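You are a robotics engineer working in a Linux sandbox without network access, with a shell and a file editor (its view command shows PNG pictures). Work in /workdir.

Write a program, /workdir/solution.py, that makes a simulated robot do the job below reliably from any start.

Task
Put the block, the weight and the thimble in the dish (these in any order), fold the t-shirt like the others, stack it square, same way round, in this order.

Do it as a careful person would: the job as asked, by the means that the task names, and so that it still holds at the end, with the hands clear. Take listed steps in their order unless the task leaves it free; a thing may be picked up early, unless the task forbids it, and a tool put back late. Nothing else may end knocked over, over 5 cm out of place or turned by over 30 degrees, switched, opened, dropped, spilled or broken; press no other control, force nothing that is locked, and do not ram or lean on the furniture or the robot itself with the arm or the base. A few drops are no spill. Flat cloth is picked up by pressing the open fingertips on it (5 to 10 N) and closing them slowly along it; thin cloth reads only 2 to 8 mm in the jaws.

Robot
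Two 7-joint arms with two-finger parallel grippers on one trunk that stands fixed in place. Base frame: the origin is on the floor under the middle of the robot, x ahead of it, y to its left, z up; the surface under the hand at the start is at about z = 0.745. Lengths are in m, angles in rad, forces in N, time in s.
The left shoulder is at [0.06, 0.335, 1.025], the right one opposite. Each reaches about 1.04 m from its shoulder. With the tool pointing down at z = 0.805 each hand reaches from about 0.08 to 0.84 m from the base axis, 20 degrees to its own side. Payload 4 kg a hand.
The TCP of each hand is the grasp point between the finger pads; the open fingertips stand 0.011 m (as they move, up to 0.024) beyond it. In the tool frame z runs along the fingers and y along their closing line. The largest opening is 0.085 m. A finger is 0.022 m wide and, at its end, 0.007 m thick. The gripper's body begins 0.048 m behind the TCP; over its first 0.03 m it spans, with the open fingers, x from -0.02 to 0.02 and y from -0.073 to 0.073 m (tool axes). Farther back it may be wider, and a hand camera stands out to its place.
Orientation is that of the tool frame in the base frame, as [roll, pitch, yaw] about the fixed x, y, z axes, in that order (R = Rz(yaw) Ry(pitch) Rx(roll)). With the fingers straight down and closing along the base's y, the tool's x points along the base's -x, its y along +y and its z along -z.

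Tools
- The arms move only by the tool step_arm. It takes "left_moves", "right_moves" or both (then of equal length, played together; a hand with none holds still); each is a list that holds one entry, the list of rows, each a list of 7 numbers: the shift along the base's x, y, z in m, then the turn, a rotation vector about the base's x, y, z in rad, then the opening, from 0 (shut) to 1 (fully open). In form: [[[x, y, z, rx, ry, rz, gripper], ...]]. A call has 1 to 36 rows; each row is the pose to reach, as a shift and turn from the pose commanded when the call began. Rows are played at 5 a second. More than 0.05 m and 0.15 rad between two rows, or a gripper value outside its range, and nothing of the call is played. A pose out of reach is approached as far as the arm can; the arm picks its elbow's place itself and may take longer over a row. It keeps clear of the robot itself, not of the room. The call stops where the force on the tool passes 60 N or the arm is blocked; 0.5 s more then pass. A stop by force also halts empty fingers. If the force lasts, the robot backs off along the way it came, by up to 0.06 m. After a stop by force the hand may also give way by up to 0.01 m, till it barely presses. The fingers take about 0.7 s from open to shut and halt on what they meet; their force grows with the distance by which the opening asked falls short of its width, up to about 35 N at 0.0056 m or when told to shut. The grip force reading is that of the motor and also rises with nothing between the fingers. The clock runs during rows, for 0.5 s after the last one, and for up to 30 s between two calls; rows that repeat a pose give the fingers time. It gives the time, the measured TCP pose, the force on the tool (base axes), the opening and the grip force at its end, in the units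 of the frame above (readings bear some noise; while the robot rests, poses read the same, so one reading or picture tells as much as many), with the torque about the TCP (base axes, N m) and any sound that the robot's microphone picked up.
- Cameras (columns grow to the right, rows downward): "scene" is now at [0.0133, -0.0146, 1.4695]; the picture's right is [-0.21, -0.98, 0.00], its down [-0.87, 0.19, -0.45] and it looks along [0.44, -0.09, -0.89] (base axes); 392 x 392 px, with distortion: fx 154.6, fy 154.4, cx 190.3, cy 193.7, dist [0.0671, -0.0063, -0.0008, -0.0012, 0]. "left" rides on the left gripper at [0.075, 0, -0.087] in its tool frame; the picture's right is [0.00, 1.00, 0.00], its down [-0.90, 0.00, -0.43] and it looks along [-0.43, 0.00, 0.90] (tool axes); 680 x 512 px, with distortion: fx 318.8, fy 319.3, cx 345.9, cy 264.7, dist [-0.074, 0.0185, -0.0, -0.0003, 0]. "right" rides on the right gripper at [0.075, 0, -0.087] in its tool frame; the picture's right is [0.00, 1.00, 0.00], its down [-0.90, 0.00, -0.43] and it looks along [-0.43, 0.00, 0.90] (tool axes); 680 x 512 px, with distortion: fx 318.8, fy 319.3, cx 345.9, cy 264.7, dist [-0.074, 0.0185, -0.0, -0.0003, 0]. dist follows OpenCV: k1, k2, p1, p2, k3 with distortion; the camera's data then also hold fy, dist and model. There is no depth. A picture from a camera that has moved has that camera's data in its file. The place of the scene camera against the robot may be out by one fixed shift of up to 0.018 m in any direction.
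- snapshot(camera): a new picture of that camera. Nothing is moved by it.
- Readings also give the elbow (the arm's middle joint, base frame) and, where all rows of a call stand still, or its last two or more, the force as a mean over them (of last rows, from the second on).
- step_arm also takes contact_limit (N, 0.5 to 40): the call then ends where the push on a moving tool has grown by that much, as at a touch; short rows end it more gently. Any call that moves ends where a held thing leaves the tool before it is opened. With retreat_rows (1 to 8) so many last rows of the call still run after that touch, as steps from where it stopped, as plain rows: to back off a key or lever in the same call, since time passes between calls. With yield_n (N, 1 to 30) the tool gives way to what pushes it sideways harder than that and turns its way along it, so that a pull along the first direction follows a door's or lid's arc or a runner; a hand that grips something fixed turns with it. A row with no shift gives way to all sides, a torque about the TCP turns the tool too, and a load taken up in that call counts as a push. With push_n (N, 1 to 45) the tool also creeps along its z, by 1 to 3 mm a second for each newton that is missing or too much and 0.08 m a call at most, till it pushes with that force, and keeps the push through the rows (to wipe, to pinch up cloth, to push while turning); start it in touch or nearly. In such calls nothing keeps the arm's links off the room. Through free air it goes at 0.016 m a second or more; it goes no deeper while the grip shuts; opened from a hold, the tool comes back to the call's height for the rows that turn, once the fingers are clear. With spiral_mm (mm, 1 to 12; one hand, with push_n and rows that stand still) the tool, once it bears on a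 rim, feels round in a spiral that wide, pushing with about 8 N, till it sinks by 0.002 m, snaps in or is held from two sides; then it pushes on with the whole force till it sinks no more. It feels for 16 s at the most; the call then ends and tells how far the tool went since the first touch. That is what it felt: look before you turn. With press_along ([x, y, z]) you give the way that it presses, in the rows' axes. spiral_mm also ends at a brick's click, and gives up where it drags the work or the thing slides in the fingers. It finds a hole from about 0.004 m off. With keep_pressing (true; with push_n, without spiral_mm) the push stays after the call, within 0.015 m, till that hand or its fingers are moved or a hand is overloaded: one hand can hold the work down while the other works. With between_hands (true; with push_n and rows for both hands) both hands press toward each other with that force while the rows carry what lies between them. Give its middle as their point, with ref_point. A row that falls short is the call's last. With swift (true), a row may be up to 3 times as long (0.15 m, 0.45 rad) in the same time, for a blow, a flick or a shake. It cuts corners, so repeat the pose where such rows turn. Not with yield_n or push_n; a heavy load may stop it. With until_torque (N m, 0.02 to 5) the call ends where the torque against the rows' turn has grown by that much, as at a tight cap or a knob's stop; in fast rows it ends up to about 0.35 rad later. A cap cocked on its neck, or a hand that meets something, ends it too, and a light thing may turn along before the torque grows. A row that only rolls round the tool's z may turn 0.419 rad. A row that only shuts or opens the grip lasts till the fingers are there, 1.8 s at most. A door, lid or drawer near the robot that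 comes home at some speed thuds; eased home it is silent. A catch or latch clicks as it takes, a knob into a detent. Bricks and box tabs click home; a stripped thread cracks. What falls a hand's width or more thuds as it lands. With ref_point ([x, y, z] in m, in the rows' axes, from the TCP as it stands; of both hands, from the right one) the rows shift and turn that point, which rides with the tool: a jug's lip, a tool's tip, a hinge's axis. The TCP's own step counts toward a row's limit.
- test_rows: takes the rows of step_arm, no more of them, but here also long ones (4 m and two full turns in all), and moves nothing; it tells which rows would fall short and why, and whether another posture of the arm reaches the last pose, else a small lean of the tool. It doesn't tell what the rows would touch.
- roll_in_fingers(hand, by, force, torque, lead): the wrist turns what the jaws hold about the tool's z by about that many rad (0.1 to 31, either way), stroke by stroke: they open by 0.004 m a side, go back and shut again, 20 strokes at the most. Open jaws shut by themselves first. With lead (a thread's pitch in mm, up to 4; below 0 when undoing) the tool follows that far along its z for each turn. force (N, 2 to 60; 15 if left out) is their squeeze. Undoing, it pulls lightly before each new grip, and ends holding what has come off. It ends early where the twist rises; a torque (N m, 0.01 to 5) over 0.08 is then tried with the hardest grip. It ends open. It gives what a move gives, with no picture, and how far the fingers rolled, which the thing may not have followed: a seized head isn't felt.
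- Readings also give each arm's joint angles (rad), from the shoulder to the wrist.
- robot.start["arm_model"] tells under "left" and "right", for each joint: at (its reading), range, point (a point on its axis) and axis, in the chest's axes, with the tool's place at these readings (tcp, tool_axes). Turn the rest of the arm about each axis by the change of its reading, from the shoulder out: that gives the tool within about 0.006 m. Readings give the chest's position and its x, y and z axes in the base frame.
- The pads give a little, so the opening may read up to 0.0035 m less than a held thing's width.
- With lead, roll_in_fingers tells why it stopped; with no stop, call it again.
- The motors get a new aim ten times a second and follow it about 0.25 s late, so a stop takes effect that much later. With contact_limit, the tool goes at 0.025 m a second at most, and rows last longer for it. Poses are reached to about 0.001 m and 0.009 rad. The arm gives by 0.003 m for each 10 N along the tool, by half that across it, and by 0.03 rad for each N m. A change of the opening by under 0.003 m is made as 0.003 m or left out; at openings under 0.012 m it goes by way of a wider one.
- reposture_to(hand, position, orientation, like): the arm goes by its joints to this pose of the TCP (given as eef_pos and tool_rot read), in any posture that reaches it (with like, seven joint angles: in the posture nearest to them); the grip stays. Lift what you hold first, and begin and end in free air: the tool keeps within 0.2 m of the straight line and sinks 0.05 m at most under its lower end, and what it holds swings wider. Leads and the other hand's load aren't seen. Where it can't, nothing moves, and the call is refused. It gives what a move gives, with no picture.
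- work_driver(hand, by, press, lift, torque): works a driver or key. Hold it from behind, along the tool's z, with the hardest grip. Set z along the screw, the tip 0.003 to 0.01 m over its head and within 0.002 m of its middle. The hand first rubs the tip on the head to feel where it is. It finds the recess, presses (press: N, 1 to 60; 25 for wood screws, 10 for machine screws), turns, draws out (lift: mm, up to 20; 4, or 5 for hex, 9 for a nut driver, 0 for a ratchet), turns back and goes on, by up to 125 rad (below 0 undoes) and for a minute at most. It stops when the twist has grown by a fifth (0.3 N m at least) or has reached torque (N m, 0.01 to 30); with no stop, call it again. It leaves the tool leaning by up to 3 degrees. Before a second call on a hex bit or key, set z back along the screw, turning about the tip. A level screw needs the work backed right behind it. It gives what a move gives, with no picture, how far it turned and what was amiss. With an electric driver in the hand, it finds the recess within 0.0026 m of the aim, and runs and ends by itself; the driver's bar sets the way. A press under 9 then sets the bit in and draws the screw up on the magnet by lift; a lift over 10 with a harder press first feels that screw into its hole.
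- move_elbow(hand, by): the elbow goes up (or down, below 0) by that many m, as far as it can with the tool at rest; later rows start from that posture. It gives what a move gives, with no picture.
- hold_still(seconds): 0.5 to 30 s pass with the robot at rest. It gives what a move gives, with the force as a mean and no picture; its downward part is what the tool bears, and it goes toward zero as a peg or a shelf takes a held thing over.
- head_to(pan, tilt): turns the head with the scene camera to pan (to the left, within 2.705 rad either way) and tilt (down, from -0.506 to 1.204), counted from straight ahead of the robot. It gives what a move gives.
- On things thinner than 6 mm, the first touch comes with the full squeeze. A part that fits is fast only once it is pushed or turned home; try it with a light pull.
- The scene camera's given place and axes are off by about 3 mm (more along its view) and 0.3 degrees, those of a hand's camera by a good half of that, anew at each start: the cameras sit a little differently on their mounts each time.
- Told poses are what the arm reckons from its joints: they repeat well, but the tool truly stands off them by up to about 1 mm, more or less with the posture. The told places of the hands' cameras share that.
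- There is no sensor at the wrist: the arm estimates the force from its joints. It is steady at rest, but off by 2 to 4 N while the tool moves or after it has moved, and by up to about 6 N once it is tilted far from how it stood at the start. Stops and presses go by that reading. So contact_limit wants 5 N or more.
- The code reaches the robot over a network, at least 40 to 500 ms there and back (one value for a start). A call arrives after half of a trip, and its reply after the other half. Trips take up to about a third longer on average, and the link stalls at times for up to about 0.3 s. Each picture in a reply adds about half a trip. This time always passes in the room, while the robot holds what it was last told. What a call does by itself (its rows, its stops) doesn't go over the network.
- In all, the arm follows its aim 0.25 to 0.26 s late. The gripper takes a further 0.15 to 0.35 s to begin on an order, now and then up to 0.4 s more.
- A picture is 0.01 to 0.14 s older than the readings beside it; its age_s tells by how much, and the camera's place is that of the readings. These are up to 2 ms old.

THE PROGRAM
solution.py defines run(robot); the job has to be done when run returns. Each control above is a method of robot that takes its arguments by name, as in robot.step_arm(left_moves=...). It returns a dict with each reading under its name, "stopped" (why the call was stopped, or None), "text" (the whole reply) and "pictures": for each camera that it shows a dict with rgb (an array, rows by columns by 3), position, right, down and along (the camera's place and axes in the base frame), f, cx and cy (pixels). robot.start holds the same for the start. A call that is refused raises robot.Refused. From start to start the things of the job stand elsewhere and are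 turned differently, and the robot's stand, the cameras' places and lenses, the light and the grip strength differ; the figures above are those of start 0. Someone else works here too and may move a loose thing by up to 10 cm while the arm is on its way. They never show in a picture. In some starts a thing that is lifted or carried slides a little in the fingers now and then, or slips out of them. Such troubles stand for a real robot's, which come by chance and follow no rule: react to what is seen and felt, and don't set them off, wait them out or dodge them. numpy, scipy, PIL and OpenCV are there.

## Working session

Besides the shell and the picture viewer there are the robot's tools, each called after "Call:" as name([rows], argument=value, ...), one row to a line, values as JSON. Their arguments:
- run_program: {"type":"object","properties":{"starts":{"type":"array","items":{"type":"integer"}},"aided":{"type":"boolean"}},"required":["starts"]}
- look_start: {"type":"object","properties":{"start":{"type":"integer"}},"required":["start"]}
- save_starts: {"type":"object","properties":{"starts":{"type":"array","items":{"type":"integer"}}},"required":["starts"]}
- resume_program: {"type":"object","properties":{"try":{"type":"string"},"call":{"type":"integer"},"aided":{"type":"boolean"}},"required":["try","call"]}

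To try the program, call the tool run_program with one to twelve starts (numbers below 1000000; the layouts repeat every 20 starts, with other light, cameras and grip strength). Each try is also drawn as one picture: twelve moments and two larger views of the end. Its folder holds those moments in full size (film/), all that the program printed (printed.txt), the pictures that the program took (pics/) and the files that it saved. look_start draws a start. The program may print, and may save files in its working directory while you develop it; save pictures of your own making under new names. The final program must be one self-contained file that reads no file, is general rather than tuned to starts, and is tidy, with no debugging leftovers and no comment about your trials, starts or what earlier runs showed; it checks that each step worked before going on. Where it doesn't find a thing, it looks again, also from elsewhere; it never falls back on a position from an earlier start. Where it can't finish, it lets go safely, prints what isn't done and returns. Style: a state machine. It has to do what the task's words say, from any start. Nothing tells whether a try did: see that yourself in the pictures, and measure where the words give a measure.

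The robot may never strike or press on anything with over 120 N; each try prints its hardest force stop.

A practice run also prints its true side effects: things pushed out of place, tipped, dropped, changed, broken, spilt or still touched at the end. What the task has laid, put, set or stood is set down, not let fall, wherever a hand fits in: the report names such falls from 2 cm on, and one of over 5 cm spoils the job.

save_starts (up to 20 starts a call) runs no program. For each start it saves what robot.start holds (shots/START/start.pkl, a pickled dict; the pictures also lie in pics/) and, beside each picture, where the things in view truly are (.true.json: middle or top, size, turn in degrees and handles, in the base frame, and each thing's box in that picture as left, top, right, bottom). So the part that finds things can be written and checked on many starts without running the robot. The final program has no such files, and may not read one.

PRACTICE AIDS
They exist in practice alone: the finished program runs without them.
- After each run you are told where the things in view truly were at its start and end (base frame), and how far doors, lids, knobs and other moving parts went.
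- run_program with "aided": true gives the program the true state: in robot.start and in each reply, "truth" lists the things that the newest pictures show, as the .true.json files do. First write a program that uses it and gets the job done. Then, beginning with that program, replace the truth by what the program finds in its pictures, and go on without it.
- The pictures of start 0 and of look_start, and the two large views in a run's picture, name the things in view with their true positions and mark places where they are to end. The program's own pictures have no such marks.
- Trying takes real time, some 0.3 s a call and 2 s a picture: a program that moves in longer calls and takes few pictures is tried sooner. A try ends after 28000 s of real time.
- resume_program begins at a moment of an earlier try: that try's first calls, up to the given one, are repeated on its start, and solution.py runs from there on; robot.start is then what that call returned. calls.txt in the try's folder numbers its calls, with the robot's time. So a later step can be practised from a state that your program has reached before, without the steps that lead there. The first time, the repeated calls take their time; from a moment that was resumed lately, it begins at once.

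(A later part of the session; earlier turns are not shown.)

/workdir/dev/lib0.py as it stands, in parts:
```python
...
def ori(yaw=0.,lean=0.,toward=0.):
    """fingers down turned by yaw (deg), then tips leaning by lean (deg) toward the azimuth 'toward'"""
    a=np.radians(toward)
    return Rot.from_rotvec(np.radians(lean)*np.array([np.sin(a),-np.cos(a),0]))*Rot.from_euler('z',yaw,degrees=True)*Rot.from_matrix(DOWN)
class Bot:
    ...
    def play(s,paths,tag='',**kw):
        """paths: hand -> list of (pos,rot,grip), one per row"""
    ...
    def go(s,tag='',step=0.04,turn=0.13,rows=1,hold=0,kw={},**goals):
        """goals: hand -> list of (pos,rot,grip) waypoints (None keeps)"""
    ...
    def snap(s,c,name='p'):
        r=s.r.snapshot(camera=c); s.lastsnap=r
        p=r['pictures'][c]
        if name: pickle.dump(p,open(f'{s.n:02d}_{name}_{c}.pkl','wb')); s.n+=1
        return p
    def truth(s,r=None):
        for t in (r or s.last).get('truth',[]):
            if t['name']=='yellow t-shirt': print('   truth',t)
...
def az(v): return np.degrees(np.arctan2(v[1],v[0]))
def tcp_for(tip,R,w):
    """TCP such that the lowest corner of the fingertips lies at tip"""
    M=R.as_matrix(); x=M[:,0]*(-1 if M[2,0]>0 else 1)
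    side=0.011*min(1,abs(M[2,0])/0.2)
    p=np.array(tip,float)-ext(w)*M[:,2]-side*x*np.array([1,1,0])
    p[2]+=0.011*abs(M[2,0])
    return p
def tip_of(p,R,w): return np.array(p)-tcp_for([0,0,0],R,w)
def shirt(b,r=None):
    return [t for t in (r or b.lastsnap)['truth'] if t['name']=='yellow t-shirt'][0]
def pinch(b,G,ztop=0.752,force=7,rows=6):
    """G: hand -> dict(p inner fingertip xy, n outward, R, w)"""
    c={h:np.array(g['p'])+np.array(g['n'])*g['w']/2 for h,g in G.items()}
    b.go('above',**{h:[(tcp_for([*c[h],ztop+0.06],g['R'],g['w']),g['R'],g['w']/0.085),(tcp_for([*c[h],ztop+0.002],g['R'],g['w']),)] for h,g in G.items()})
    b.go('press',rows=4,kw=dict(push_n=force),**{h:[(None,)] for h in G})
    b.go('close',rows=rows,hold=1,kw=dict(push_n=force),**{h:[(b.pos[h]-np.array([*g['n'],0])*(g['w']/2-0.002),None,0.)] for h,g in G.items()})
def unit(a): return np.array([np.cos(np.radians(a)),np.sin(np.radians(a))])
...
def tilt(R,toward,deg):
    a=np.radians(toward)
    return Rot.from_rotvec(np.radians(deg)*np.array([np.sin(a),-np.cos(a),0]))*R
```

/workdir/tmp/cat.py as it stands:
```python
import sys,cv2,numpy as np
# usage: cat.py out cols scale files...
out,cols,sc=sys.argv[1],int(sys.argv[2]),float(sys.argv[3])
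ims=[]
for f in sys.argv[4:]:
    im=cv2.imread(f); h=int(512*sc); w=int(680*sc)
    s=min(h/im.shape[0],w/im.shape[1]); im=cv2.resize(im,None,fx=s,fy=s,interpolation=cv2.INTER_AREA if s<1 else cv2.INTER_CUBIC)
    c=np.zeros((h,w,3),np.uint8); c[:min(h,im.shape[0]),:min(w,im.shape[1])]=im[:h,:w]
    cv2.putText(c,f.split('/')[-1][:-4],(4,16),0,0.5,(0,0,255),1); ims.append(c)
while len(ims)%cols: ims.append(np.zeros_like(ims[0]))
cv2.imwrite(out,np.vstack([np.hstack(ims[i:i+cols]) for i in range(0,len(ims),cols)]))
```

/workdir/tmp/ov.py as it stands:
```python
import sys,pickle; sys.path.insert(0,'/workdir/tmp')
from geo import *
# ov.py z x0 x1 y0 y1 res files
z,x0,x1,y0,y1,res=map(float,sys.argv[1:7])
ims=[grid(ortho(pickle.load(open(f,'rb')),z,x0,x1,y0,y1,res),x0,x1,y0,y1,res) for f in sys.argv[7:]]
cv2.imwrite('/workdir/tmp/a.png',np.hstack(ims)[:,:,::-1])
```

View /workdir/tmp/b.png

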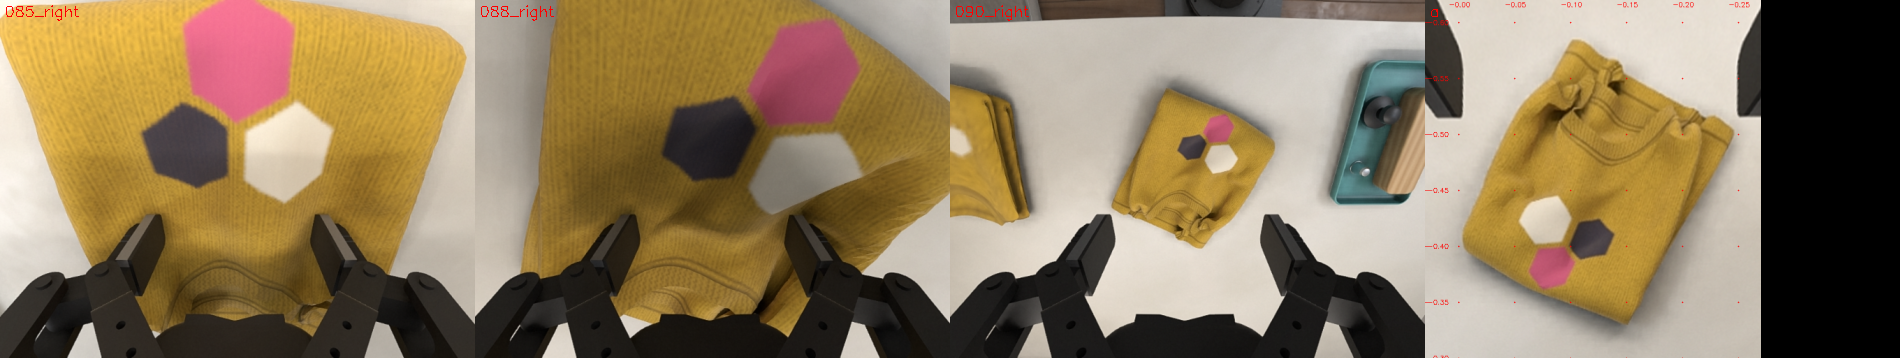

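```bash
cd /workdir/dev; tail -1 ../runs/007_start0/calls.txt; cat > e6.py <<'E'
def run(robot):
    b=Bot(robot)
    n=unit(154); E=np.array([0.362,-0.078]); w=0.06
    R=tilt(ori(-116),154+180,8)
    b.go('apart',left=[([0.55,0.15,0.92],ori(30,40,-90)),],right=[([0.40,-0.117,0.9],ori(-116))])
    pinch(b,{'right':dict(p=E-n*(w-0.006),n=n,R=R,w=w)},ztop=0.755)
    b.snap('right')
    p=tip_of(b.pos['right'],R,0)
    R1=ori(-98)
    b.go('lift',step=0.03,right=[(tcp_for([*(p[:2]-n*0.08),0.86],R,0),),(tcp_for([*(p[:2]-n*0.16),1.01],R,0),ori(-116))],hold=2)
    b.snap('left'); b.snap('right'); b.snap('scene')
    u=unit(-8); c=np.array([0.424,-0.479])
    b.go('carry',step=0.03,right=[(tcp_for([*(c+u*0.13),1.02],R1,0),R1)],left=[([0.48,-0.15,0.92],)],hold=2)
    b.snap('left')
    b.go('lay',step=0.02,right=[(tcp_for([*(c+u*0.115),0.975],R1,0),),(tcp_for([*(c+u*0.0),0.88],R1,0),)])
    b.snap('left')
    b.go('lay',step=0.02,right=[(tcp_for([*(c-u*0.08),0.81],R1,0),),(tcp_for([*(c-u*0.095),0.80],R1,0),)])
    b.snap('left')
    b.go('open',right=[(None,None,0.6)])
    b.go('up',right=[(b.pos['right']+[0,0,0.07],),([0.42,-0.479,1.02],ori(-90),1)],left=[([0.5,0.1,1.0],)],hold=2)
    b.snap('right','top'); b.truth(b.lastsnap)
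E
cat lib0.py e6.py > ../solution.py
```

```text
68 123.5 s snapshot
```

Call:
resume_program(try="007_start0", call=68, aided=true)

```text
start 0: the program ran to its end; ended at 150 s after 18 calls; force stops 0; side effects: none; picture: runs/008_start0/film.png
truly, at the start (base frame, m): block middle [0.377, -0.117, 0.766], turned -87.0 degrees; dish top [0.397, 0.173, 0.749], turned -90.0 degrees; weight middle [0.507, -0.207, 0.765], turned 90.0 degrees; thimble middle [0.487, -0.025, 0.761], turned 93.0 degrees; yellow t-shirt middle [0.518, -0.117, 0.747], its own corners (two of the hem, then the upper outer ends) [[0.287, -0.283, 0.747], [0.287, 0.05, 0.747], [0.633, 0.136, 0.748], [0.633, -0.369, 0.748]], the middle of its top edge [0.721, -0.117, 0.747], 100% lying open; dish middle [0.397, 0.173, 0.755], turned -90.0 degrees; folded yellow t-shirt middle [0.424, -0.479, 0.776], turned -98.0 degrees; folded yellow t-shirt middle [0.434, -0.482, 0.755], turned -100.0 degrees
truly, at the end (base frame, m): block middle [0.398, 0.199, 0.766], turned -180.0 degrees; dish top [0.397, 0.176, 0.749], turned -90.0 degrees; weight middle [0.357, 0.145, 0.767], turned 90.0 degrees; yellow t-shirt middle [0.386, -0.468, 0.8], its own corners (two of the hem, then the upper outer ends) [[0.508, -0.47, 0.818], [0.504, -0.495, 0.806], [0.398, -0.432, 0.808], [0.403, -0.413, 0.796]], the middle of its top edge [0.472, -0.481, 0.821], 24% lying open; folded yellow t-shirt middle [0.424, -0.479, 0.776], turned -98.0 degrees; folded yellow t-shirt middle [0.434, -0.482, 0.755], turned -100.0 degrees; dish middle [0.397, 0.176, 0.755], turned -90.0 degrees
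[apart] t=127.4 real=3 stop=
    l p=[0.5499, 0.1496, 0.9198] e=0 F=[1.4, 0.2, 0.9] w=0.0851 g=0.0
    r p=[0.4004, -0.1169, 0.8997] e=1 F=[0.4, -1.9, -0.5] w=0.0851 g=0.2
[above] t=128.8 real=7 stop=
    r p=[0.3813, -0.0868, 0.7747] e=1 F=[0.7, -0.4, 1.2] w=0.0603 g=0.2
[press] t=130.2 real=17 stop=
    r p=[0.3824, -0.0872, 0.7688] e=0 F=[-1.7, 0.6, 3.6] w=0.0603 g=0.4
[close] t=132.4 real=42 stop=
    r p=[0.4078, -0.0981, 0.7766] e=0 F=[0.6, 0.4, 9.6] w=0.0092 g=34.6
[lift] t=135.7 real=86 stop=
    r p=[0.55, -0.17, 1.0298] e=4 F=[-1.6, 0.4, -0.6] w=0.0089 g=33.3
[carry] t=139.4 real=126 stop=
    r p=[0.5516, -0.4987, 1.0402] e=4 F=[1.5, -0.4, -1.0] w=0.0089 g=33.0
    l p=[0.4795, -0.1501, 0.9203] e=1 F=[0.7, -0.1, 2.2] w=0.0851 g=0.1
[lay] t=142.4 real=163 stop=
    r p=[0.4228, -0.48, 0.8999] e=4 F=[1.1, 0.0, -0.6] w=0.0089 g=33.3
[lay] t=144.6 real=198 stop=
    r p=[0.3299, -0.4674, 0.8216] e=3 F=[3.7, -1.8, 4.0] w=0.0089 g=33.1
[open] t=146.7 real=226 stop=
    r p=[0.329, -0.4673, 0.82] e=4 F=[-0.2, -1.5, 1.2] w=0.0514 g=0.1
[up] t=149.9 real=240 stop=
    r p=[0.4191, -0.4807, 1.0161] e=4 F=[0.8, -2.4, 0.1] w=0.0851 g=0.1
    l p=[0.5, 0.1006, 0.9997] e=1 F=[0.7, -0.6, 1.4] w=0.0851 g=0.0
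   truth {'name': 'yellow t-shirt', 'centre': [0.386, -0.468, 0.8], 'corners': [[0.288, -0.536, 0.803], [0.502, -0.556, 0.788], [0.52, -0.43, 0.8], [0.306, -0.382, 0.795]], 'top_z': 0.825, 'own_corners': [[0.508, -0.47, 0.818], [0.504, -0.495, 0.806], [0.398, -0.432, 0.808], [0.403, -0.413, 0.796]], 'lies_open': 0.24, 'neck': [0.472, -0.481, 0.821]}
```

```bash
cd /workdir; python3 tmp/ov.py 0.805 0.25 0.58 -0.64 -0.33 0.0005 runs/008_start0/*top*.pkl; cd runs/008_start0/pics; python3 ../../../tmp/cat.py ../../../tmp/b.png 4 0.7 $(ls *.png | tail -8| sed 4d) ../../../tmp/a.png
```

```text
(no output)
```

View /workdir/tmp/b.png

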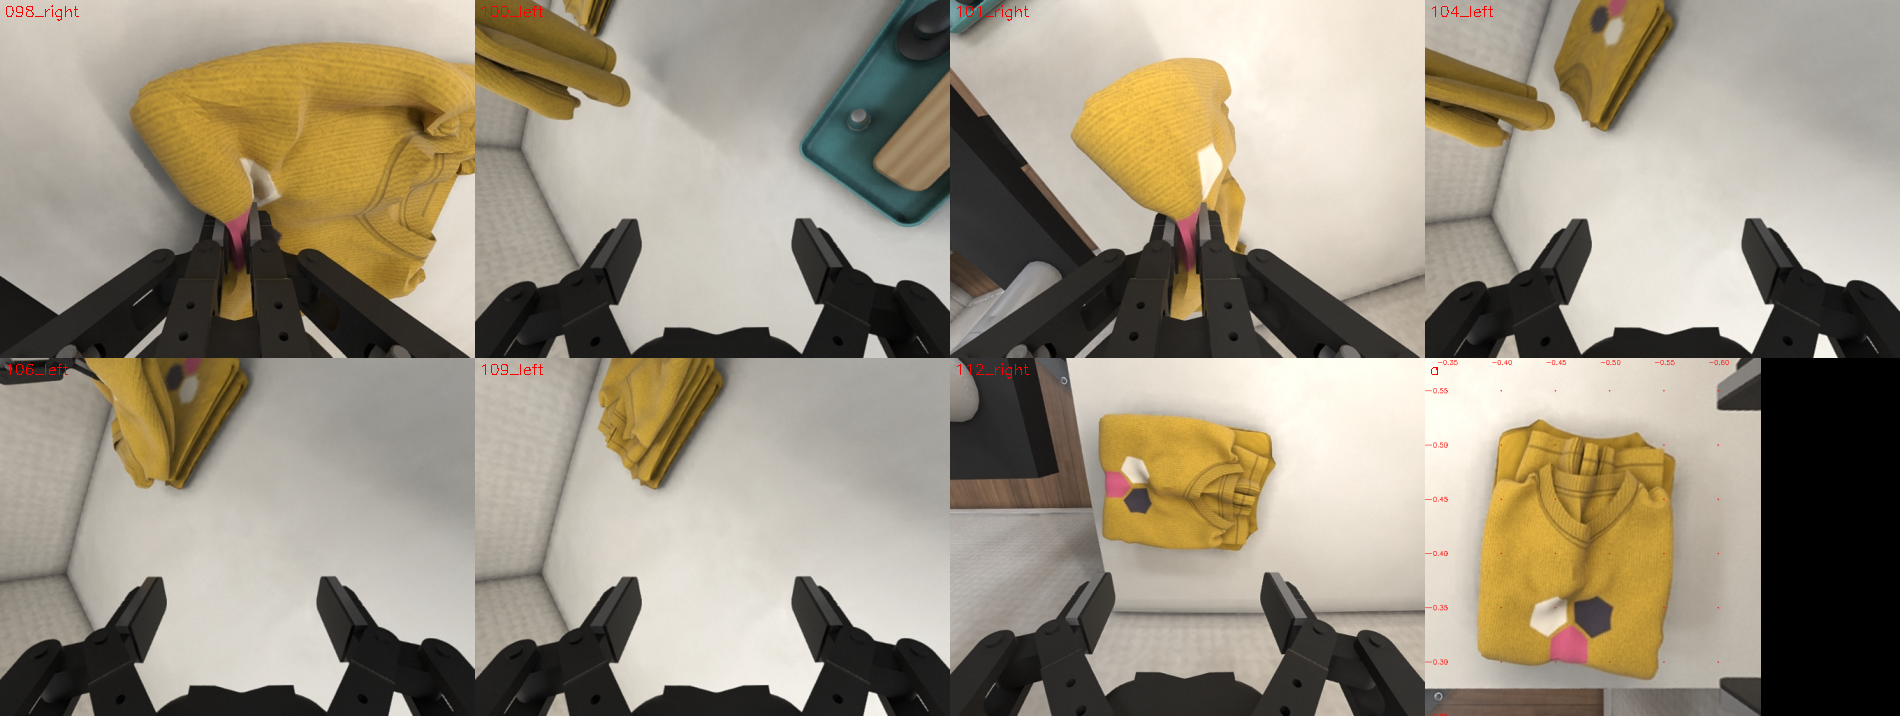

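```bash
cd /workdir/dev; python3 - <<'E'
s=open('lib0.py').read()
s=s.replace("""    b.go('press',rows=4,kw=dict(push_n=force),**{h:[(None,)] for h in G})""","""    b.go('press',rows=5,kw=dict(push_n=force),**{h:[(None,)] for h in G})""")
s=s.replace("ztop+0.002],g['R'],g['w']),)]","g.get('z',ztop)],g['R'],g['w']),)]")
s+='''
def arc(b,G,height=(0.65,0.25),n=16,z0=0.749,z1=0.014,tag='fold'):
    paths={}
    for h,g in G.items():
        p,q=np.array(g['p']),np.array(g['q']); r=g.get('r',np.linalg.norm(q-p)/2); paths[h]=[]
        R0=b.rot[h]; rv=(g['R1']*R0.inv()).as_rotvec()
        for t in np.linspace(0,1,n+1)[1:]:
            R=Rot.from_rotvec(t*rv)*R0
            hgt=r*(height[0]*(1-abs(2*t-1))+height[1]*np.sin(np.pi*t))
            paths[h].append((tcp_for([*(p+t*(q-p)),z0+hgt+z1*min(1,4*t)],R,0),R,0.))
    b.play(paths,tag)
'''
open('lib0.py','w').write(s)
E
cat > e7.py <<'E'
def side_fold(b,x0,y0,sg,far,near):
    w=0.026; wh=0.036
    nc=np.array([-0.513,0.858*sg]); cuff=np.array([x0+0.296,y0+sg*0.231])
    G={near:dict(p=np.array([x0+0.02,y0+sg*(0.165-wh+0.003)]),n=np.array([0,sg]),R=ori(0,3,-90*sg),w=wh,R1=ori(0,15,90*sg),z=0.749),
       far:dict(p=cuff-nc*(w+0.003),n=nc,R=ori(31*sg,10,31*sg),w=w,R1=ori(-25*sg,12,-25*sg),z=0.749)}
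    pinch(b,G)
    b.snap(near)
    for h,f in ((near,0.094),(far,0.099)):
        g=G[h]; g['q']=np.array([g['p'][0],2*(y0+sg*f)-g['p'][1]])
    arc(b,G)
    b.snap(near)
    b.go('open',left=[(None,None,0.35)],right=[(None,None,0.35)])
    up=np.array([0,-sg*0.015,0.06])
    b.go('up',left=[(b.pos['left']+up,),([0.45,0.3,1.05],ori(30),1)],right=[(b.pos['right']+up,),([0.43,-0.117,1.02],ori(0),1)],hold=1)
    b.snap('right','top'); b.truth(b.lastsnap)
def run(robot):
    b=Bot(robot)
    side_fold(b,0.287,-0.118,1,'left','right')
    t=shirt(b); c=t['own_corners'][0]
    side_fold(b,c[0],c[1]+0.165,-1,'right','left')
    t=shirt(b); c=np.array(sorted(t['corners'])[:2]); x0=c[:,0].mean(); y0=c[:,1].mean()
    b.verbose=True
    b.go('apart',left=[([0.35,y0+0.2,0.92],ori(90,20,-90))],right=[([0.35,y0-0.15,0.92],ori(-90,20,90))])
    w=0.038; G={}
    for h,sg in (('left',1),('right',-1)):
        p=np.array([x0+w-0.003,y0+sg*0.078])
        G[h]=dict(p=p,n=np.array([-1,0]),R=tilt(ori(90*sg,20,-90*sg),0,5),w=w,z=0.752,R1=tilt(ori(90*sg,20,-90*sg),180,5),q=np.array([x0+0.41-w-0.06,p[1]]),r=0.19)
    pinch(b,G)
    b.snap('left'); b.snap('right')
    arc(b,G,height=(0.6,0.35),n=20,z1=0.022)
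    b.snap('left'); b.snap('right')
    b.go('open',left=[(None,None,0.4)],right=[(None,None,0.4)])
    up=np.array([0.015,0,0.06])
    b.go('up',left=[(b.pos['left']+up,),([0.45,0.25,1.0],ori(60),1)],right=[(b.pos['right']+up,),([0.5,-0.117,1.0],ori(-20),1)],hold=1)
    b.snap('right','top'); b.truth(b.lastsnap)
E
cat lib0.py e7.py > ../solution.py
```

```text
(no output)
```

Call:
resume_program(try="003_start0", call=25, aided=true)

```text
start 0: the program ran to its end; ended at 102 s after 30 calls; force stops 0; side effects: none; picture: runs/009_start0/film.png
truly, at the start (base frame, m): block middle [0.377, -0.117, 0.766], turned -87.0 degrees; dish top [0.397, 0.173, 0.749], turned -90.0 degrees; weight middle [0.507, -0.207, 0.765], turned 90.0 degrees; thimble middle [0.487, -0.025, 0.761], turned 93.0 degrees; yellow t-shirt middle [0.518, -0.117, 0.747], its own corners (two of the hem, then the upper outer ends) [[0.287, -0.283, 0.747], [0.287, 0.05, 0.747], [0.633, 0.136, 0.748], [0.633, -0.369, 0.748]], the middle of its top edge [0.721, -0.117, 0.747], 100% lying open; dish middle [0.397, 0.173, 0.755], turned -90.0 degrees; folded yellow t-shirt middle [0.424, -0.479, 0.776], turned -98.0 degrees; folded yellow t-shirt middle [0.434, -0.482, 0.755], turned -100.0 degrees
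truly, at the end (base frame, m): block middle [0.398, 0.199, 0.766], turned -180.0 degrees; dish top [0.397, 0.176, 0.749], turned -90.0 degrees; weight middle [0.357, 0.145, 0.767], turned 90.0 degrees; thimble middle [0.442, 0.143, 0.761], turned 93.0 degrees; yellow t-shirt middle [0.517, -0.12, 0.752], its own corners (two of the hem, then the upper outer ends) [[0.29, -0.162, 0.756], [0.288, -0.091, 0.763], [0.651, -0.136, 0.76], [0.629, -0.083, 0.768]], the middle of its top edge [0.717, -0.118, 0.747], 54% lying open; dish middle [0.397, 0.176, 0.755], turned -90.0 degrees; folded yellow t-shirt middle [0.424, -0.479, 0.776], turned -98.0 degrees; folded yellow t-shirt middle [0.434, -0.482, 0.755], turned -100.0 degrees
r p=[0.3488, -0.2702, 0.9159] e=4 F=[-0.6, -1.6, 0.9] w=0.0851 g=0.0 el=[0.131, -0.465, 1.4171] q=[-1.026, 0.384, -1.089, 2.187, -0.021, 0.754, 1.553]
[above] t=88.4 real=371 stop=
    l p=[0.3011, -0.042, 0.8025] e=26 F=[1.4, -1.5, 0.6] w=0.0385 g=0.0 el=[0.247, 0.1941, 1.3771] q=[0.653, 0.585, -0.307, 2.183, 0.091, 0.072, 0.616]
    r p=[0.3024, -0.1947, 0.814] e=37 F=[-0.3, -1.4, 1.0] w=0.0377 g=0.1 el=[0.323, -0.584, 1.2341] q=[-0.737, 1.066, -1.501, 2.532, 1.497, 0.798, -0.239]
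[press] t=90.0 real=375 stop=
    l p=[0.3019, -0.0451, 0.7938] e=0 F=[0.6, -1.4, 2.4] w=0.0381 g=0.0 el=[0.2511, 0.1859, 1.3709] q=[0.668, 0.609, -0.291, 2.178, 0.093, 0.049, 0.614]
    r p=[0.3032, -0.1932, 0.8101] e=0 F=[-0.2, 0.2, 2.4] w=0.0377 g=0.1 el=[0.328, -0.5811, 1.2307] q=[-0.721, 1.073, -1.485, 2.534, 1.525, 0.796, -0.262]
[close] t=92.0 real=385 stop=
    l p=[0.3195, -0.0463, 0.7911] e=0 F=[2.4, -0.9, 1.8] w=0.0 g=27.5 el=[0.264, 0.191, 1.3648] q=[0.621, 0.634, -0.311, 2.142, 0.112, 0.072, 0.637]
    r p=[0.3204, -0.1924, 0.8087] e=0 F=[-0.1, -3.0, 0.9] w=0.0 g=27.0 el=[0.3309, -0.587, 1.2202] q=[-0.73, 1.103, -1.48, 2.484, 1.496, 0.817, -0.185]
[fold] t=97.0 real=398 stop=
    l p=[0.6015, -0.0449, 0.7972] e=1 F=[1.9, -1.2, 1.6] w=0.0 g=26.5 el=[0.4198, 0.2499, 1.2279] q=[0.236, 1.073, -0.49, 1.079, 0.099, 0.96, 1.037]
    r p=[0.6019, -0.1955, 0.796] e=1 F=[0.4, 0.8, 1.7] w=0.0 g=27.0 el=[0.4199, -0.533, 1.1031] q=[-0.487, 1.4, -1.454, 1.339, 1.066, 1.311, 0.777]
[open] t=98.7 real=406 stop=
    l p=[0.6012, -0.0443, 0.7967] e=1 F=[1.1, -0.5, 0.4] w=0.034 g=0.1 el=[0.4191, 0.25, 1.2292] q=[0.234, 1.072, -0.49, 1.082, 0.099, 0.956, 1.035]
    r p=[0.6022, -0.1961, 0.7969] e=1 F=[-0.1, 0.3, 1.3] w=0.034 g=0.1 el=[0.4202, -0.5339, 1.1039] q=[-0.49, 1.396, -1.454, 1.344, 1.07, 1.307, 0.771]
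[up] t=102.0 real=410 stop=
    l p=[0.4491, 0.2502, 0.9997] e=1 F=[1.4, -0.2, -0.2] w=0.0851 g=0.0 el=[0.1829, 0.3731, 1.425] q=[-0.283, 0.323, -0.637, 1.696, 0.202, 1.187, 1.691]
    r p=[0.5, -0.1172, 0.9999] e=0 F=[-0.6, -0.6, -0.1] w=0.0851 g=0.1 el=[0.412, -0.4111, 1.2419] q=[-0.192, 1.044, -1.689, 1.377, 1.07, 1.772, 1.527]
   truth {'name': 'yellow t-shirt', 'centre': [0.517, -0.12, 0.752], 'corners': [[0.287, -0.029, 0.757], [0.288, -0.211, 0.752], [0.714, -0.2, 0.748], [0.714, -0.036, 0.749]], 'top_z': 0.778, 'own_corners': [[0.29, -0.162, 0.756], [0.288, -0.091, 0.763], [0.651, -0.136, 0.76], [0.629, -0.083, 0.768]], 'lies_open': 0.54, 'neck': [0.717, -0.118, 0.747]}
```

```bash
cd /workdir; head -42 runs/009_start0/printed.txt | cut -c1-120 | grep -v truth; python3 tmp/ov.py 0.754 0.25 0.76 -0.33 0.03 0.0007 runs/009_start0/*top*.pkl; cd runs/009_start0/pics; python3 ../../../tmp/cat.py ../../../tmp/b.png 4 0.6 $(ls *.png | grep -v ^000| sed -n '1,2p;4,5p')
```

```text
[above] t=48.9 real=5 stop=
    r p=[0.3062, 0.0336, 0.7704] e=1 F=[0.4, -3.0, -0.5] w=0.0363 g=0.3
    l p=[0.5957, 0.1009, 0.774] e=1 F=[0.8, -0.4, 1.0] w=0.0255 g=0.0
[press] t=50.5 real=19 stop=
    r p=[0.3065, 0.0337, 0.7695] e=0 F=[0.8, -3.5, 6.3] w=0.0363 g=0.4
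    l p=[0.5961, 0.1018, 0.7724] e=0 F=[-0.6, -0.4, 7.4] w=0.0255 g=0.7
[close] t=53.2 real=57 stop=
    r p=[0.307, 0.0188, 0.7708] e=0 F=[1.7, 0.5, 9.0] w=0.0044 g=7.1
    l p=[0.6027, 0.0939, 0.7726] e=0 F=[0.7, 0.4, 7.0] w=0.0033 g=35.3
[fold] t=57.2 real=139 stop=
    r p=[0.307, -0.0695, 0.7816] e=5 F=[-0.7, -1.7, -2.5] w=0.0041 g=5.0
    l p=[0.6024, -0.1298, 0.784] e=5 F=[0.1, -0.5, 2.3] w=0.003 g=34.7
[open] t=58.8 real=163 stop=
    l p=[0.602, -0.1296, 0.7841] e=5 F=[0.9, -0.6, 1.3] w=0.03 g=0.0
    r p=[0.3069, -0.0694, 0.7818] e=4 F=[-0.9, -1.2, -2.4] w=0.03 g=0.0
[up] t=62.6 real=172 stop=
    l p=[0.449, 0.2999, 1.0465] e=4 F=[2.2, -0.4, 0.3] w=0.0851 g=0.1
    r p=[0.4296, -0.1183, 1.0161] e=4 F=[0.1, -0.6, -0.9] w=0.0851 g=0.0
[above] t=67.0 real=181 stop=
    l p=[0.3065, -0.2686, 0.7692] e=3 F=[0.5, -0.3, 3.0] w=0.0359 g=0.1
    r p=[0.596, -0.3373, 0.7725] e=2 F=[2.2, 1.2, 4.0] w=0.0263 g=0.1
[press] t=68.6 real=191 stop=
    l p=[0.3065, -0.2688, 0.7691] e=0 F=[-0.3, 1.5, 7.2] w=0.0359 g=0.3
    r p=[0.5963, -0.3372, 0.7723] e=0 F=[1.2, 0.6, 6.7] w=0.0263 g=0.3
[close] t=70.6 real=209 stop=
    l p=[0.306, -0.2546, 0.7712] e=0 F=[1.7, -2.6, 5.6] w=0.0033 g=8.2
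    r p=[0.6019, -0.3282, 0.7727] e=0 F=[-1.9, -2.2, 8.7] w=0.003 g=35.0
[fold] t=74.8 real=319 stop=
    l p=[0.3065, -0.1627, 0.782] e=5 F=[1.0, -1.0, 0.5] w=0.0033 g=6.6
    r p=[0.6022, -0.1056, 0.7858] e=3 F=[0.0, -0.2, 0.4] w=0.0022 g=34.7
[open] t=76.2 real=344 stop=
    l p=[0.3064, -0.163, 0.782] e=5 F=[0.7, -0.5, 0.9] w=0.03 g=0.1
    r p=[0.602, -0.1049, 0.7852] e=4 F=[0.0, 0.7, 0.6] w=0.0296 g=0.1
[up] t=80.2 real=360 stop=
    l p=[0.4496, 0.3033, 1.0455] e=6 F=[0.4, -0.2, -0.6] w=0.0851 g=0.1
    r p=[0.4287, -0.1165, 1.0168] e=3 F=[0.7, 0.5, 0.6] w=0.0851 g=0.1
[apart] t=83.5 real=366 stop=
    l p=[0.3496, 0.083, 0.9155] e=5 F=[0.3, 0.2, 1.3] w=0.0851 g=0.2 el=[0.1981, 0.3591, 1.4211] q=[-0.161, 0.351, -0.76
    r p=[0.3488, -0.2702, 0.9159] e=4 F=[-0.6, -1.6, 0.9] w=0.0851 g=0.0 el=[0.131, -0.465, 1.4171] q=[-1.026, 0.384, -1
[above] t=88.4 real=371 stop=
```

View /workdir/tmp/a.png

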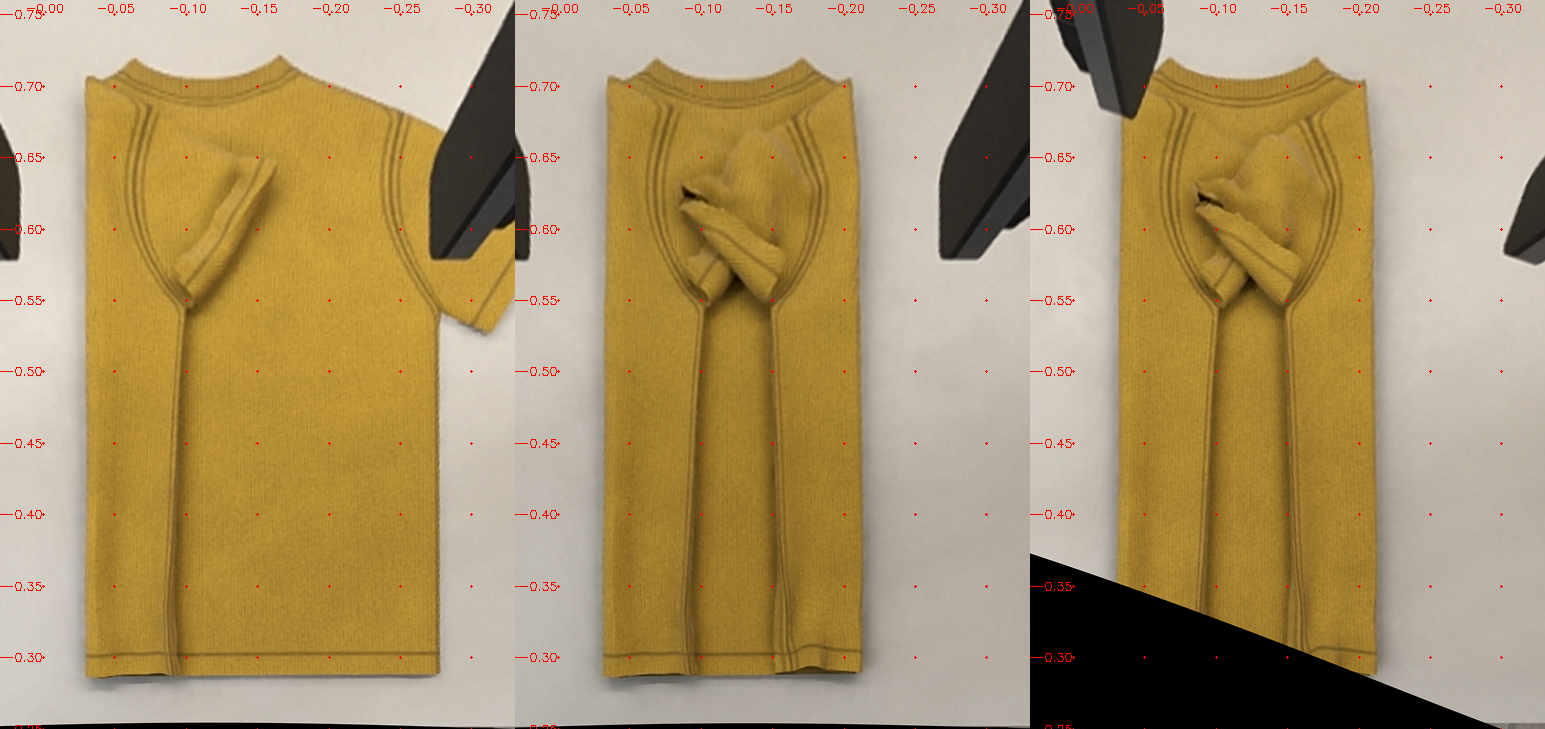

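View /workdir/tmp/b.png

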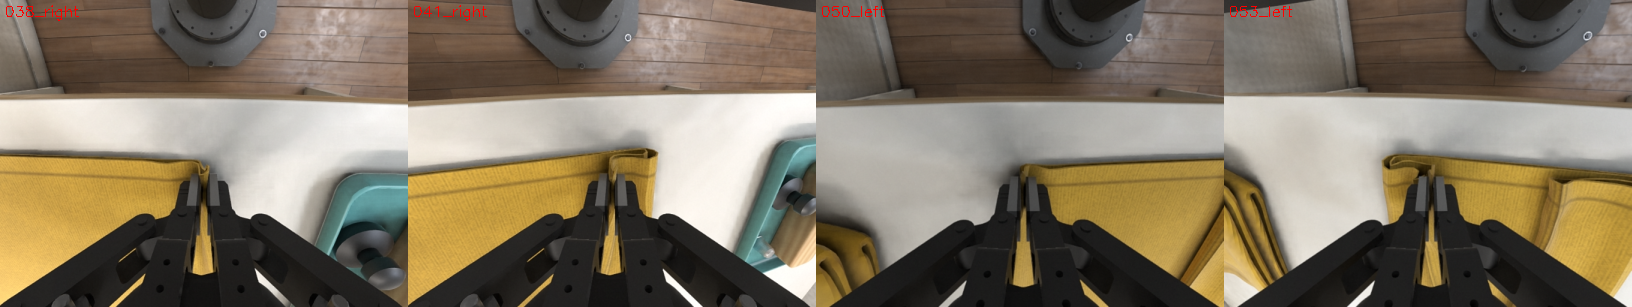

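```bash
cd /workdir/dev; cat >> lib0.py <<'E'
SH={'left':np.array([0.06,0.335,1.025]),'right':np.array([0.06,-0.335,1.025])}
def wdist(h,tip,R): return np.linalg.norm(np.array(tip)-0.333*R.as_matrix()[:,2]-SH[h])
def reach(h,tip,R,toward=None,lo=0.29,hi=0.705):
    if toward is None: toward=az(np.array(tip)-SH[h])
    for d in sorted(np.arange(-50,51,1.),key=abs):
        Q=tilt(R,toward,d)
        if lo<=wdist(h,tip,Q)<=hi: return Q
    print('no reach',h,tip); return R
E
cat > e8.py <<'E'
def side_fold(b,x0,y0,sg,far,near,w,inside,tl):
    wh=0.036
    nc=np.array([-0.513,0.858*sg]); cuff=np.array([x0+0.296,y0+sg*0.231])
    G={near:dict(p=np.array([x0+0.02,y0+sg*(0.165-wh+0.003)]),n=np.array([0,sg]),R=ori(0,3,-90*sg),w=wh,R1=ori(0,10,90*sg),z=0.749),
       far:dict(p=cuff-nc*(w+inside),n=nc,R=tilt(ori(31*sg,8,31*sg),az(-nc),tl),w=w,R1=ori(-25*sg,12,-25*sg),z=0.749)}
    pinch(b,G)
    b.snap(far)
    for h,f in ((near,0.095),(far,0.102)):
        g=G[h]; g['q']=np.array([g['p'][0],2*(y0+sg*f)-g['p'][1]])
    arc(b,G)
    b.snap(far)
    low=0.004 if sg>0 else 0.001
    b.go('open',**{far:[(b.pos[far]-[0,0,low],None,0.17)],near:[(None,None,0.2)]},hold=2)
    b.snap(far)
    out=np.array([-0.45,-0.89*sg,0]); outn=np.array([0,-sg,0])
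    b.go('sweep',step=0.012,**{far:[(b.pos[far]+out*0.04,None,0.3)],near:[(b.pos[near]+outn*0.025,None,0.3)]})
    b.snap(far)
    up=np.array([0,-sg*0.01,0.06])
    b.go('up',left=[(b.pos['left']+up,),([0.45,0.3,1.05],ori(30),1)],right=[(b.pos['right']+up,),([0.43,-0.117,1.02],ori(0),1)],hold=1)
    b.snap('right','top'); b.truth(b.lastsnap)
def run(robot):
    b=Bot(robot)
    side_fold(b,0.287,-0.118,1,'left','right',0.024,-0.002,4)
    t=shirt(b); c=t['own_corners'][0]
    side_fold(b,c[0],c[1]+0.165,-1,'right','left',0.026,0.003,0)
    t=shirt(b); nk=np.array(t['neck'])
    R=ori(-45); p=nk[:2]-[0.03,0]
    b.go('above',right=[(tcp_for([*p,0.80],R,0),R,0),(tcp_for([*p,0.749],R,0),)])
    b.go('press',rows=4,right=[(None,)],kw=dict(push_n=5))
    b.go('slide',step=0.015,right=[(b.pos['right']+[0.07,0,0],ori(-45,12,0))],kw=dict(push_n=5))
    b.go('up',right=[(b.pos['right']+[0,0,0.06],),([0.5,-0.117,1.02],ori(-10),1)],hold=1)
    b.snap('right','top'); b.truth(b.lastsnap)
E
cat lib0.py e8.py > ../solution.py
```

```text
(no output)
```

Call:
resume_program(try="003_start0", call=25, aided=true)

```text
start 0: the program ran to its end; ended at 93 s after 29 calls; force stops 0; side effects: none; picture: runs/010_start0/film.png
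truly, at the start (base frame, m): block middle [0.377, -0.117, 0.766], turned -87.0 degrees; dish top [0.397, 0.173, 0.749], turned -90.0 degrees; weight middle [0.507, -0.207, 0.765], turned 90.0 degrees; thimble middle [0.487, -0.025, 0.761], turned 93.0 degrees; yellow t-shirt middle [0.518, -0.117, 0.747], its own corners (two of the hem, then the upper outer ends) [[0.287, -0.283, 0.747], [0.287, 0.05, 0.747], [0.633, 0.136, 0.748], [0.633, -0.369, 0.748]], the middle of its top edge [0.721, -0.117, 0.747], 100% lying open; dish middle [0.397, 0.173, 0.755], turned -90.0 degrees; folded yellow t-shirt middle [0.424, -0.479, 0.776], turned -98.0 degrees; folded yellow t-shirt middle [0.434, -0.482, 0.755], turned -100.0 degrees
truly, at the end (base frame, m): block middle [0.398, 0.199, 0.766], turned -180.0 degrees; dish top [0.397, 0.176, 0.749], turned -90.0 degrees; weight middle [0.357, 0.145, 0.767], turned 90.0 degrees; thimble middle [0.442, 0.143, 0.761], turned 93.0 degrees; yellow t-shirt middle [0.584, -0.118, 0.751], its own corners (two of the hem, then the upper outer ends) [[0.352, -0.156, 0.76], [0.358, -0.084, 0.765], [0.693, -0.169, 0.758], [0.694, -0.067, 0.767]], the middle of its top edge [0.786, -0.122, 0.747], 55% lying open; dish middle [0.397, 0.176, 0.755], turned -90.0 degrees; folded yellow t-shirt middle [0.424, -0.479, 0.776], turned -98.0 degrees; folded yellow t-shirt middle [0.434, -0.482, 0.755], turned -100.0 degrees
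], 'top_z': 0.766, 'own_corners': [[0.284, -0.279, 0.747], [0.289, -0.084, 0.766], [0.63, -0.168, 0.759], [0.63, -0.367, 0.747]], 'lies_open': 0.78, 'neck': [0.718, -0.115, 0.747]}
[above] t=68.9 real=130 stop=
    l p=[0.3031, -0.2664, 0.7692] e=3 F=[0.2, 0.0, 1.8] w=0.0363 g=0.4
    r p=[0.5924, -0.3359, 0.7725] e=3 F=[-0.1, 1.5, 3.3] w=0.0255 g=0.0
[press] t=70.5 real=140 stop=
    l p=[0.3032, -0.2665, 0.769] e=0 F=[-0.5, 1.9, 7.2] w=0.0363 g=0.8
    r p=[0.5924, -0.3359, 0.7722] e=0 F=[0.8, 1.0, 6.4] w=0.0255 g=0.4
[close] t=72.5 real=162 stop=
    l p=[0.3032, -0.2522, 0.7709] e=0 F=[0.5, -2.3, 7.3] w=0.0052 g=6.0
    r p=[0.5981, -0.3264, 0.7725] e=0 F=[0.0, -0.6, 7.2] w=0.0033 g=34.6
[fold] t=76.5 real=249 stop=
    l p=[0.304, -0.1658, 0.7821] e=5 F=[1.0, -0.6, 0.9] w=0.0048 g=4.0
    r p=[0.5989, -0.1082, 0.7857] e=3 F=[-0.5, 0.3, 0.4] w=0.003 g=35.1
[open] t=77.9 real=273 stop=
    r p=[0.5997, -0.1089, 0.7845] e=3 F=[-2.5, -0.5, 0.5] w=0.0148 g=0.2
    l p=[0.3041, -0.1658, 0.7822] e=5 F=[0.9, -0.7, 0.9] w=0.0166 g=0.1
[sweep] t=79.4 real=286 stop=
    r p=[0.5816, -0.0733, 0.7853] e=2 F=[1.7, -1.0, 1.2] w=0.0259 g=0.1
    l p=[0.3047, -0.1403, 0.7813] e=6 F=[1.7, -0.9, 0.2] w=0.0241 g=0.1
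[up] t=83.6 real=303 stop=
    l p=[0.4495, 0.3026, 1.0452] e=5 F=[0.8, 0.0, 0.2] w=0.0851 g=0.1
    r p=[0.4289, -0.1164, 1.0179] e=2 F=[0.4, -1.2, 0.1] w=0.0851 g=0.0
   truth {'name': 'yellow t-shirt', 'centre': [0.514, -0.118, 0.751], 'corners': [[0.286, -0.027, 0.757], [0.283, -0.209, 0.75], [0.706, -0.212, 0.75], [0.711, -0.03, 0.751]], 'top_z': 0.768, 'own_corners': [[0.284, -0.156, 0.76], [0.289, -0.086, 0.765], [0.624, -0.168, 0.758], [0.624, -0.066, 0.767]], 'lies_open': 0.54, 'neck': [0.715, -0.121, 0.747]}
[above] t=86.6 real=310 stop=
    r p=[0.6849, -0.1205, 0.7705] e=2 F=[-0.6, -1.7, 0.8] w=0.0 g=28.4
[press] t=88.0 real=321 stop=
    r p=[0.6848, -0.1205, 0.7703] e=0 F=[-1.4, -1.9, 5.2] w=0.0 g=28.3
[slide] t=89.6 real=334 stop=
    r p=[0.7532, -0.1205, 0.7712] e=0 F=[-1.6, 0.9, 4.8] w=0.0 g=28.5
[up] t=92.4 real=342 stop=
    r p=[0.5005, -0.1173, 1.0188] e=1 F=[-2.0, -0.7, 0.3] w=0.0851 g=0.0
   truth {'name': 'yellow t-shirt', 'centre': [0.584, -0.118, 0.751], 'corners': [[0.355, -0.025, 0.757], [0.352, -0.209, 0.75], [0.776, -0.213, 0.75], [0.78, -0.03, 0.75]], 'top_z': 0.767, 'own_corners': [[0.352, -0.156, 0.76], [0.358, -0.084, 0.765], [0.693, -0.169, 0.758], [0.694, -0.067, 0.767]], 'lies_open': 0.55, 'neck': [0.786, -0.122, 0.747]}
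```

```bash
cd /workdir; R=runs/010_start0; grep -A2 -E "close|slide" $R/printed.txt | cut -c1-120; tail -1 $R/calls.txt; python3 tmp/ov.py 0.754 0.25 0.82 -0.3 0.0 0.0007 $R/*top*.pkl; cd $R/pics; python3 ../../../tmp/cat.py ../../../tmp/b.png 4 0.65 $(ls *.png | grep -v ^000| sed -n '1,4p;6,9p')
```

```text
[close] t=52.7 real=39 stop=
    r p=[0.3068, 0.0193, 0.7708] e=0 F=[1.2, 1.2, 7.4] w=0.0033 g=35.2
    l p=[0.597, 0.1004, 0.7725] e=0 F=[0.9, 0.4, 7.4] w=0.0022 g=31.5
--
[close] t=72.5 real=162 stop=
    l p=[0.3032, -0.2522, 0.7709] e=0 F=[0.5, -2.3, 7.3] w=0.0052 g=6.0
    r p=[0.5981, -0.3264, 0.7725] e=0 F=[0.0, -0.6, 7.2] w=0.0033 g=34.6
--
[slide] t=89.6 real=334 stop=
    r p=[0.7532, -0.1205, 0.7712] e=0 F=[-1.6, 0.9, 4.8] w=0.0 g=28.5
[up] t=92.4 real=342 stop=
54 92.5 s snapshot
```

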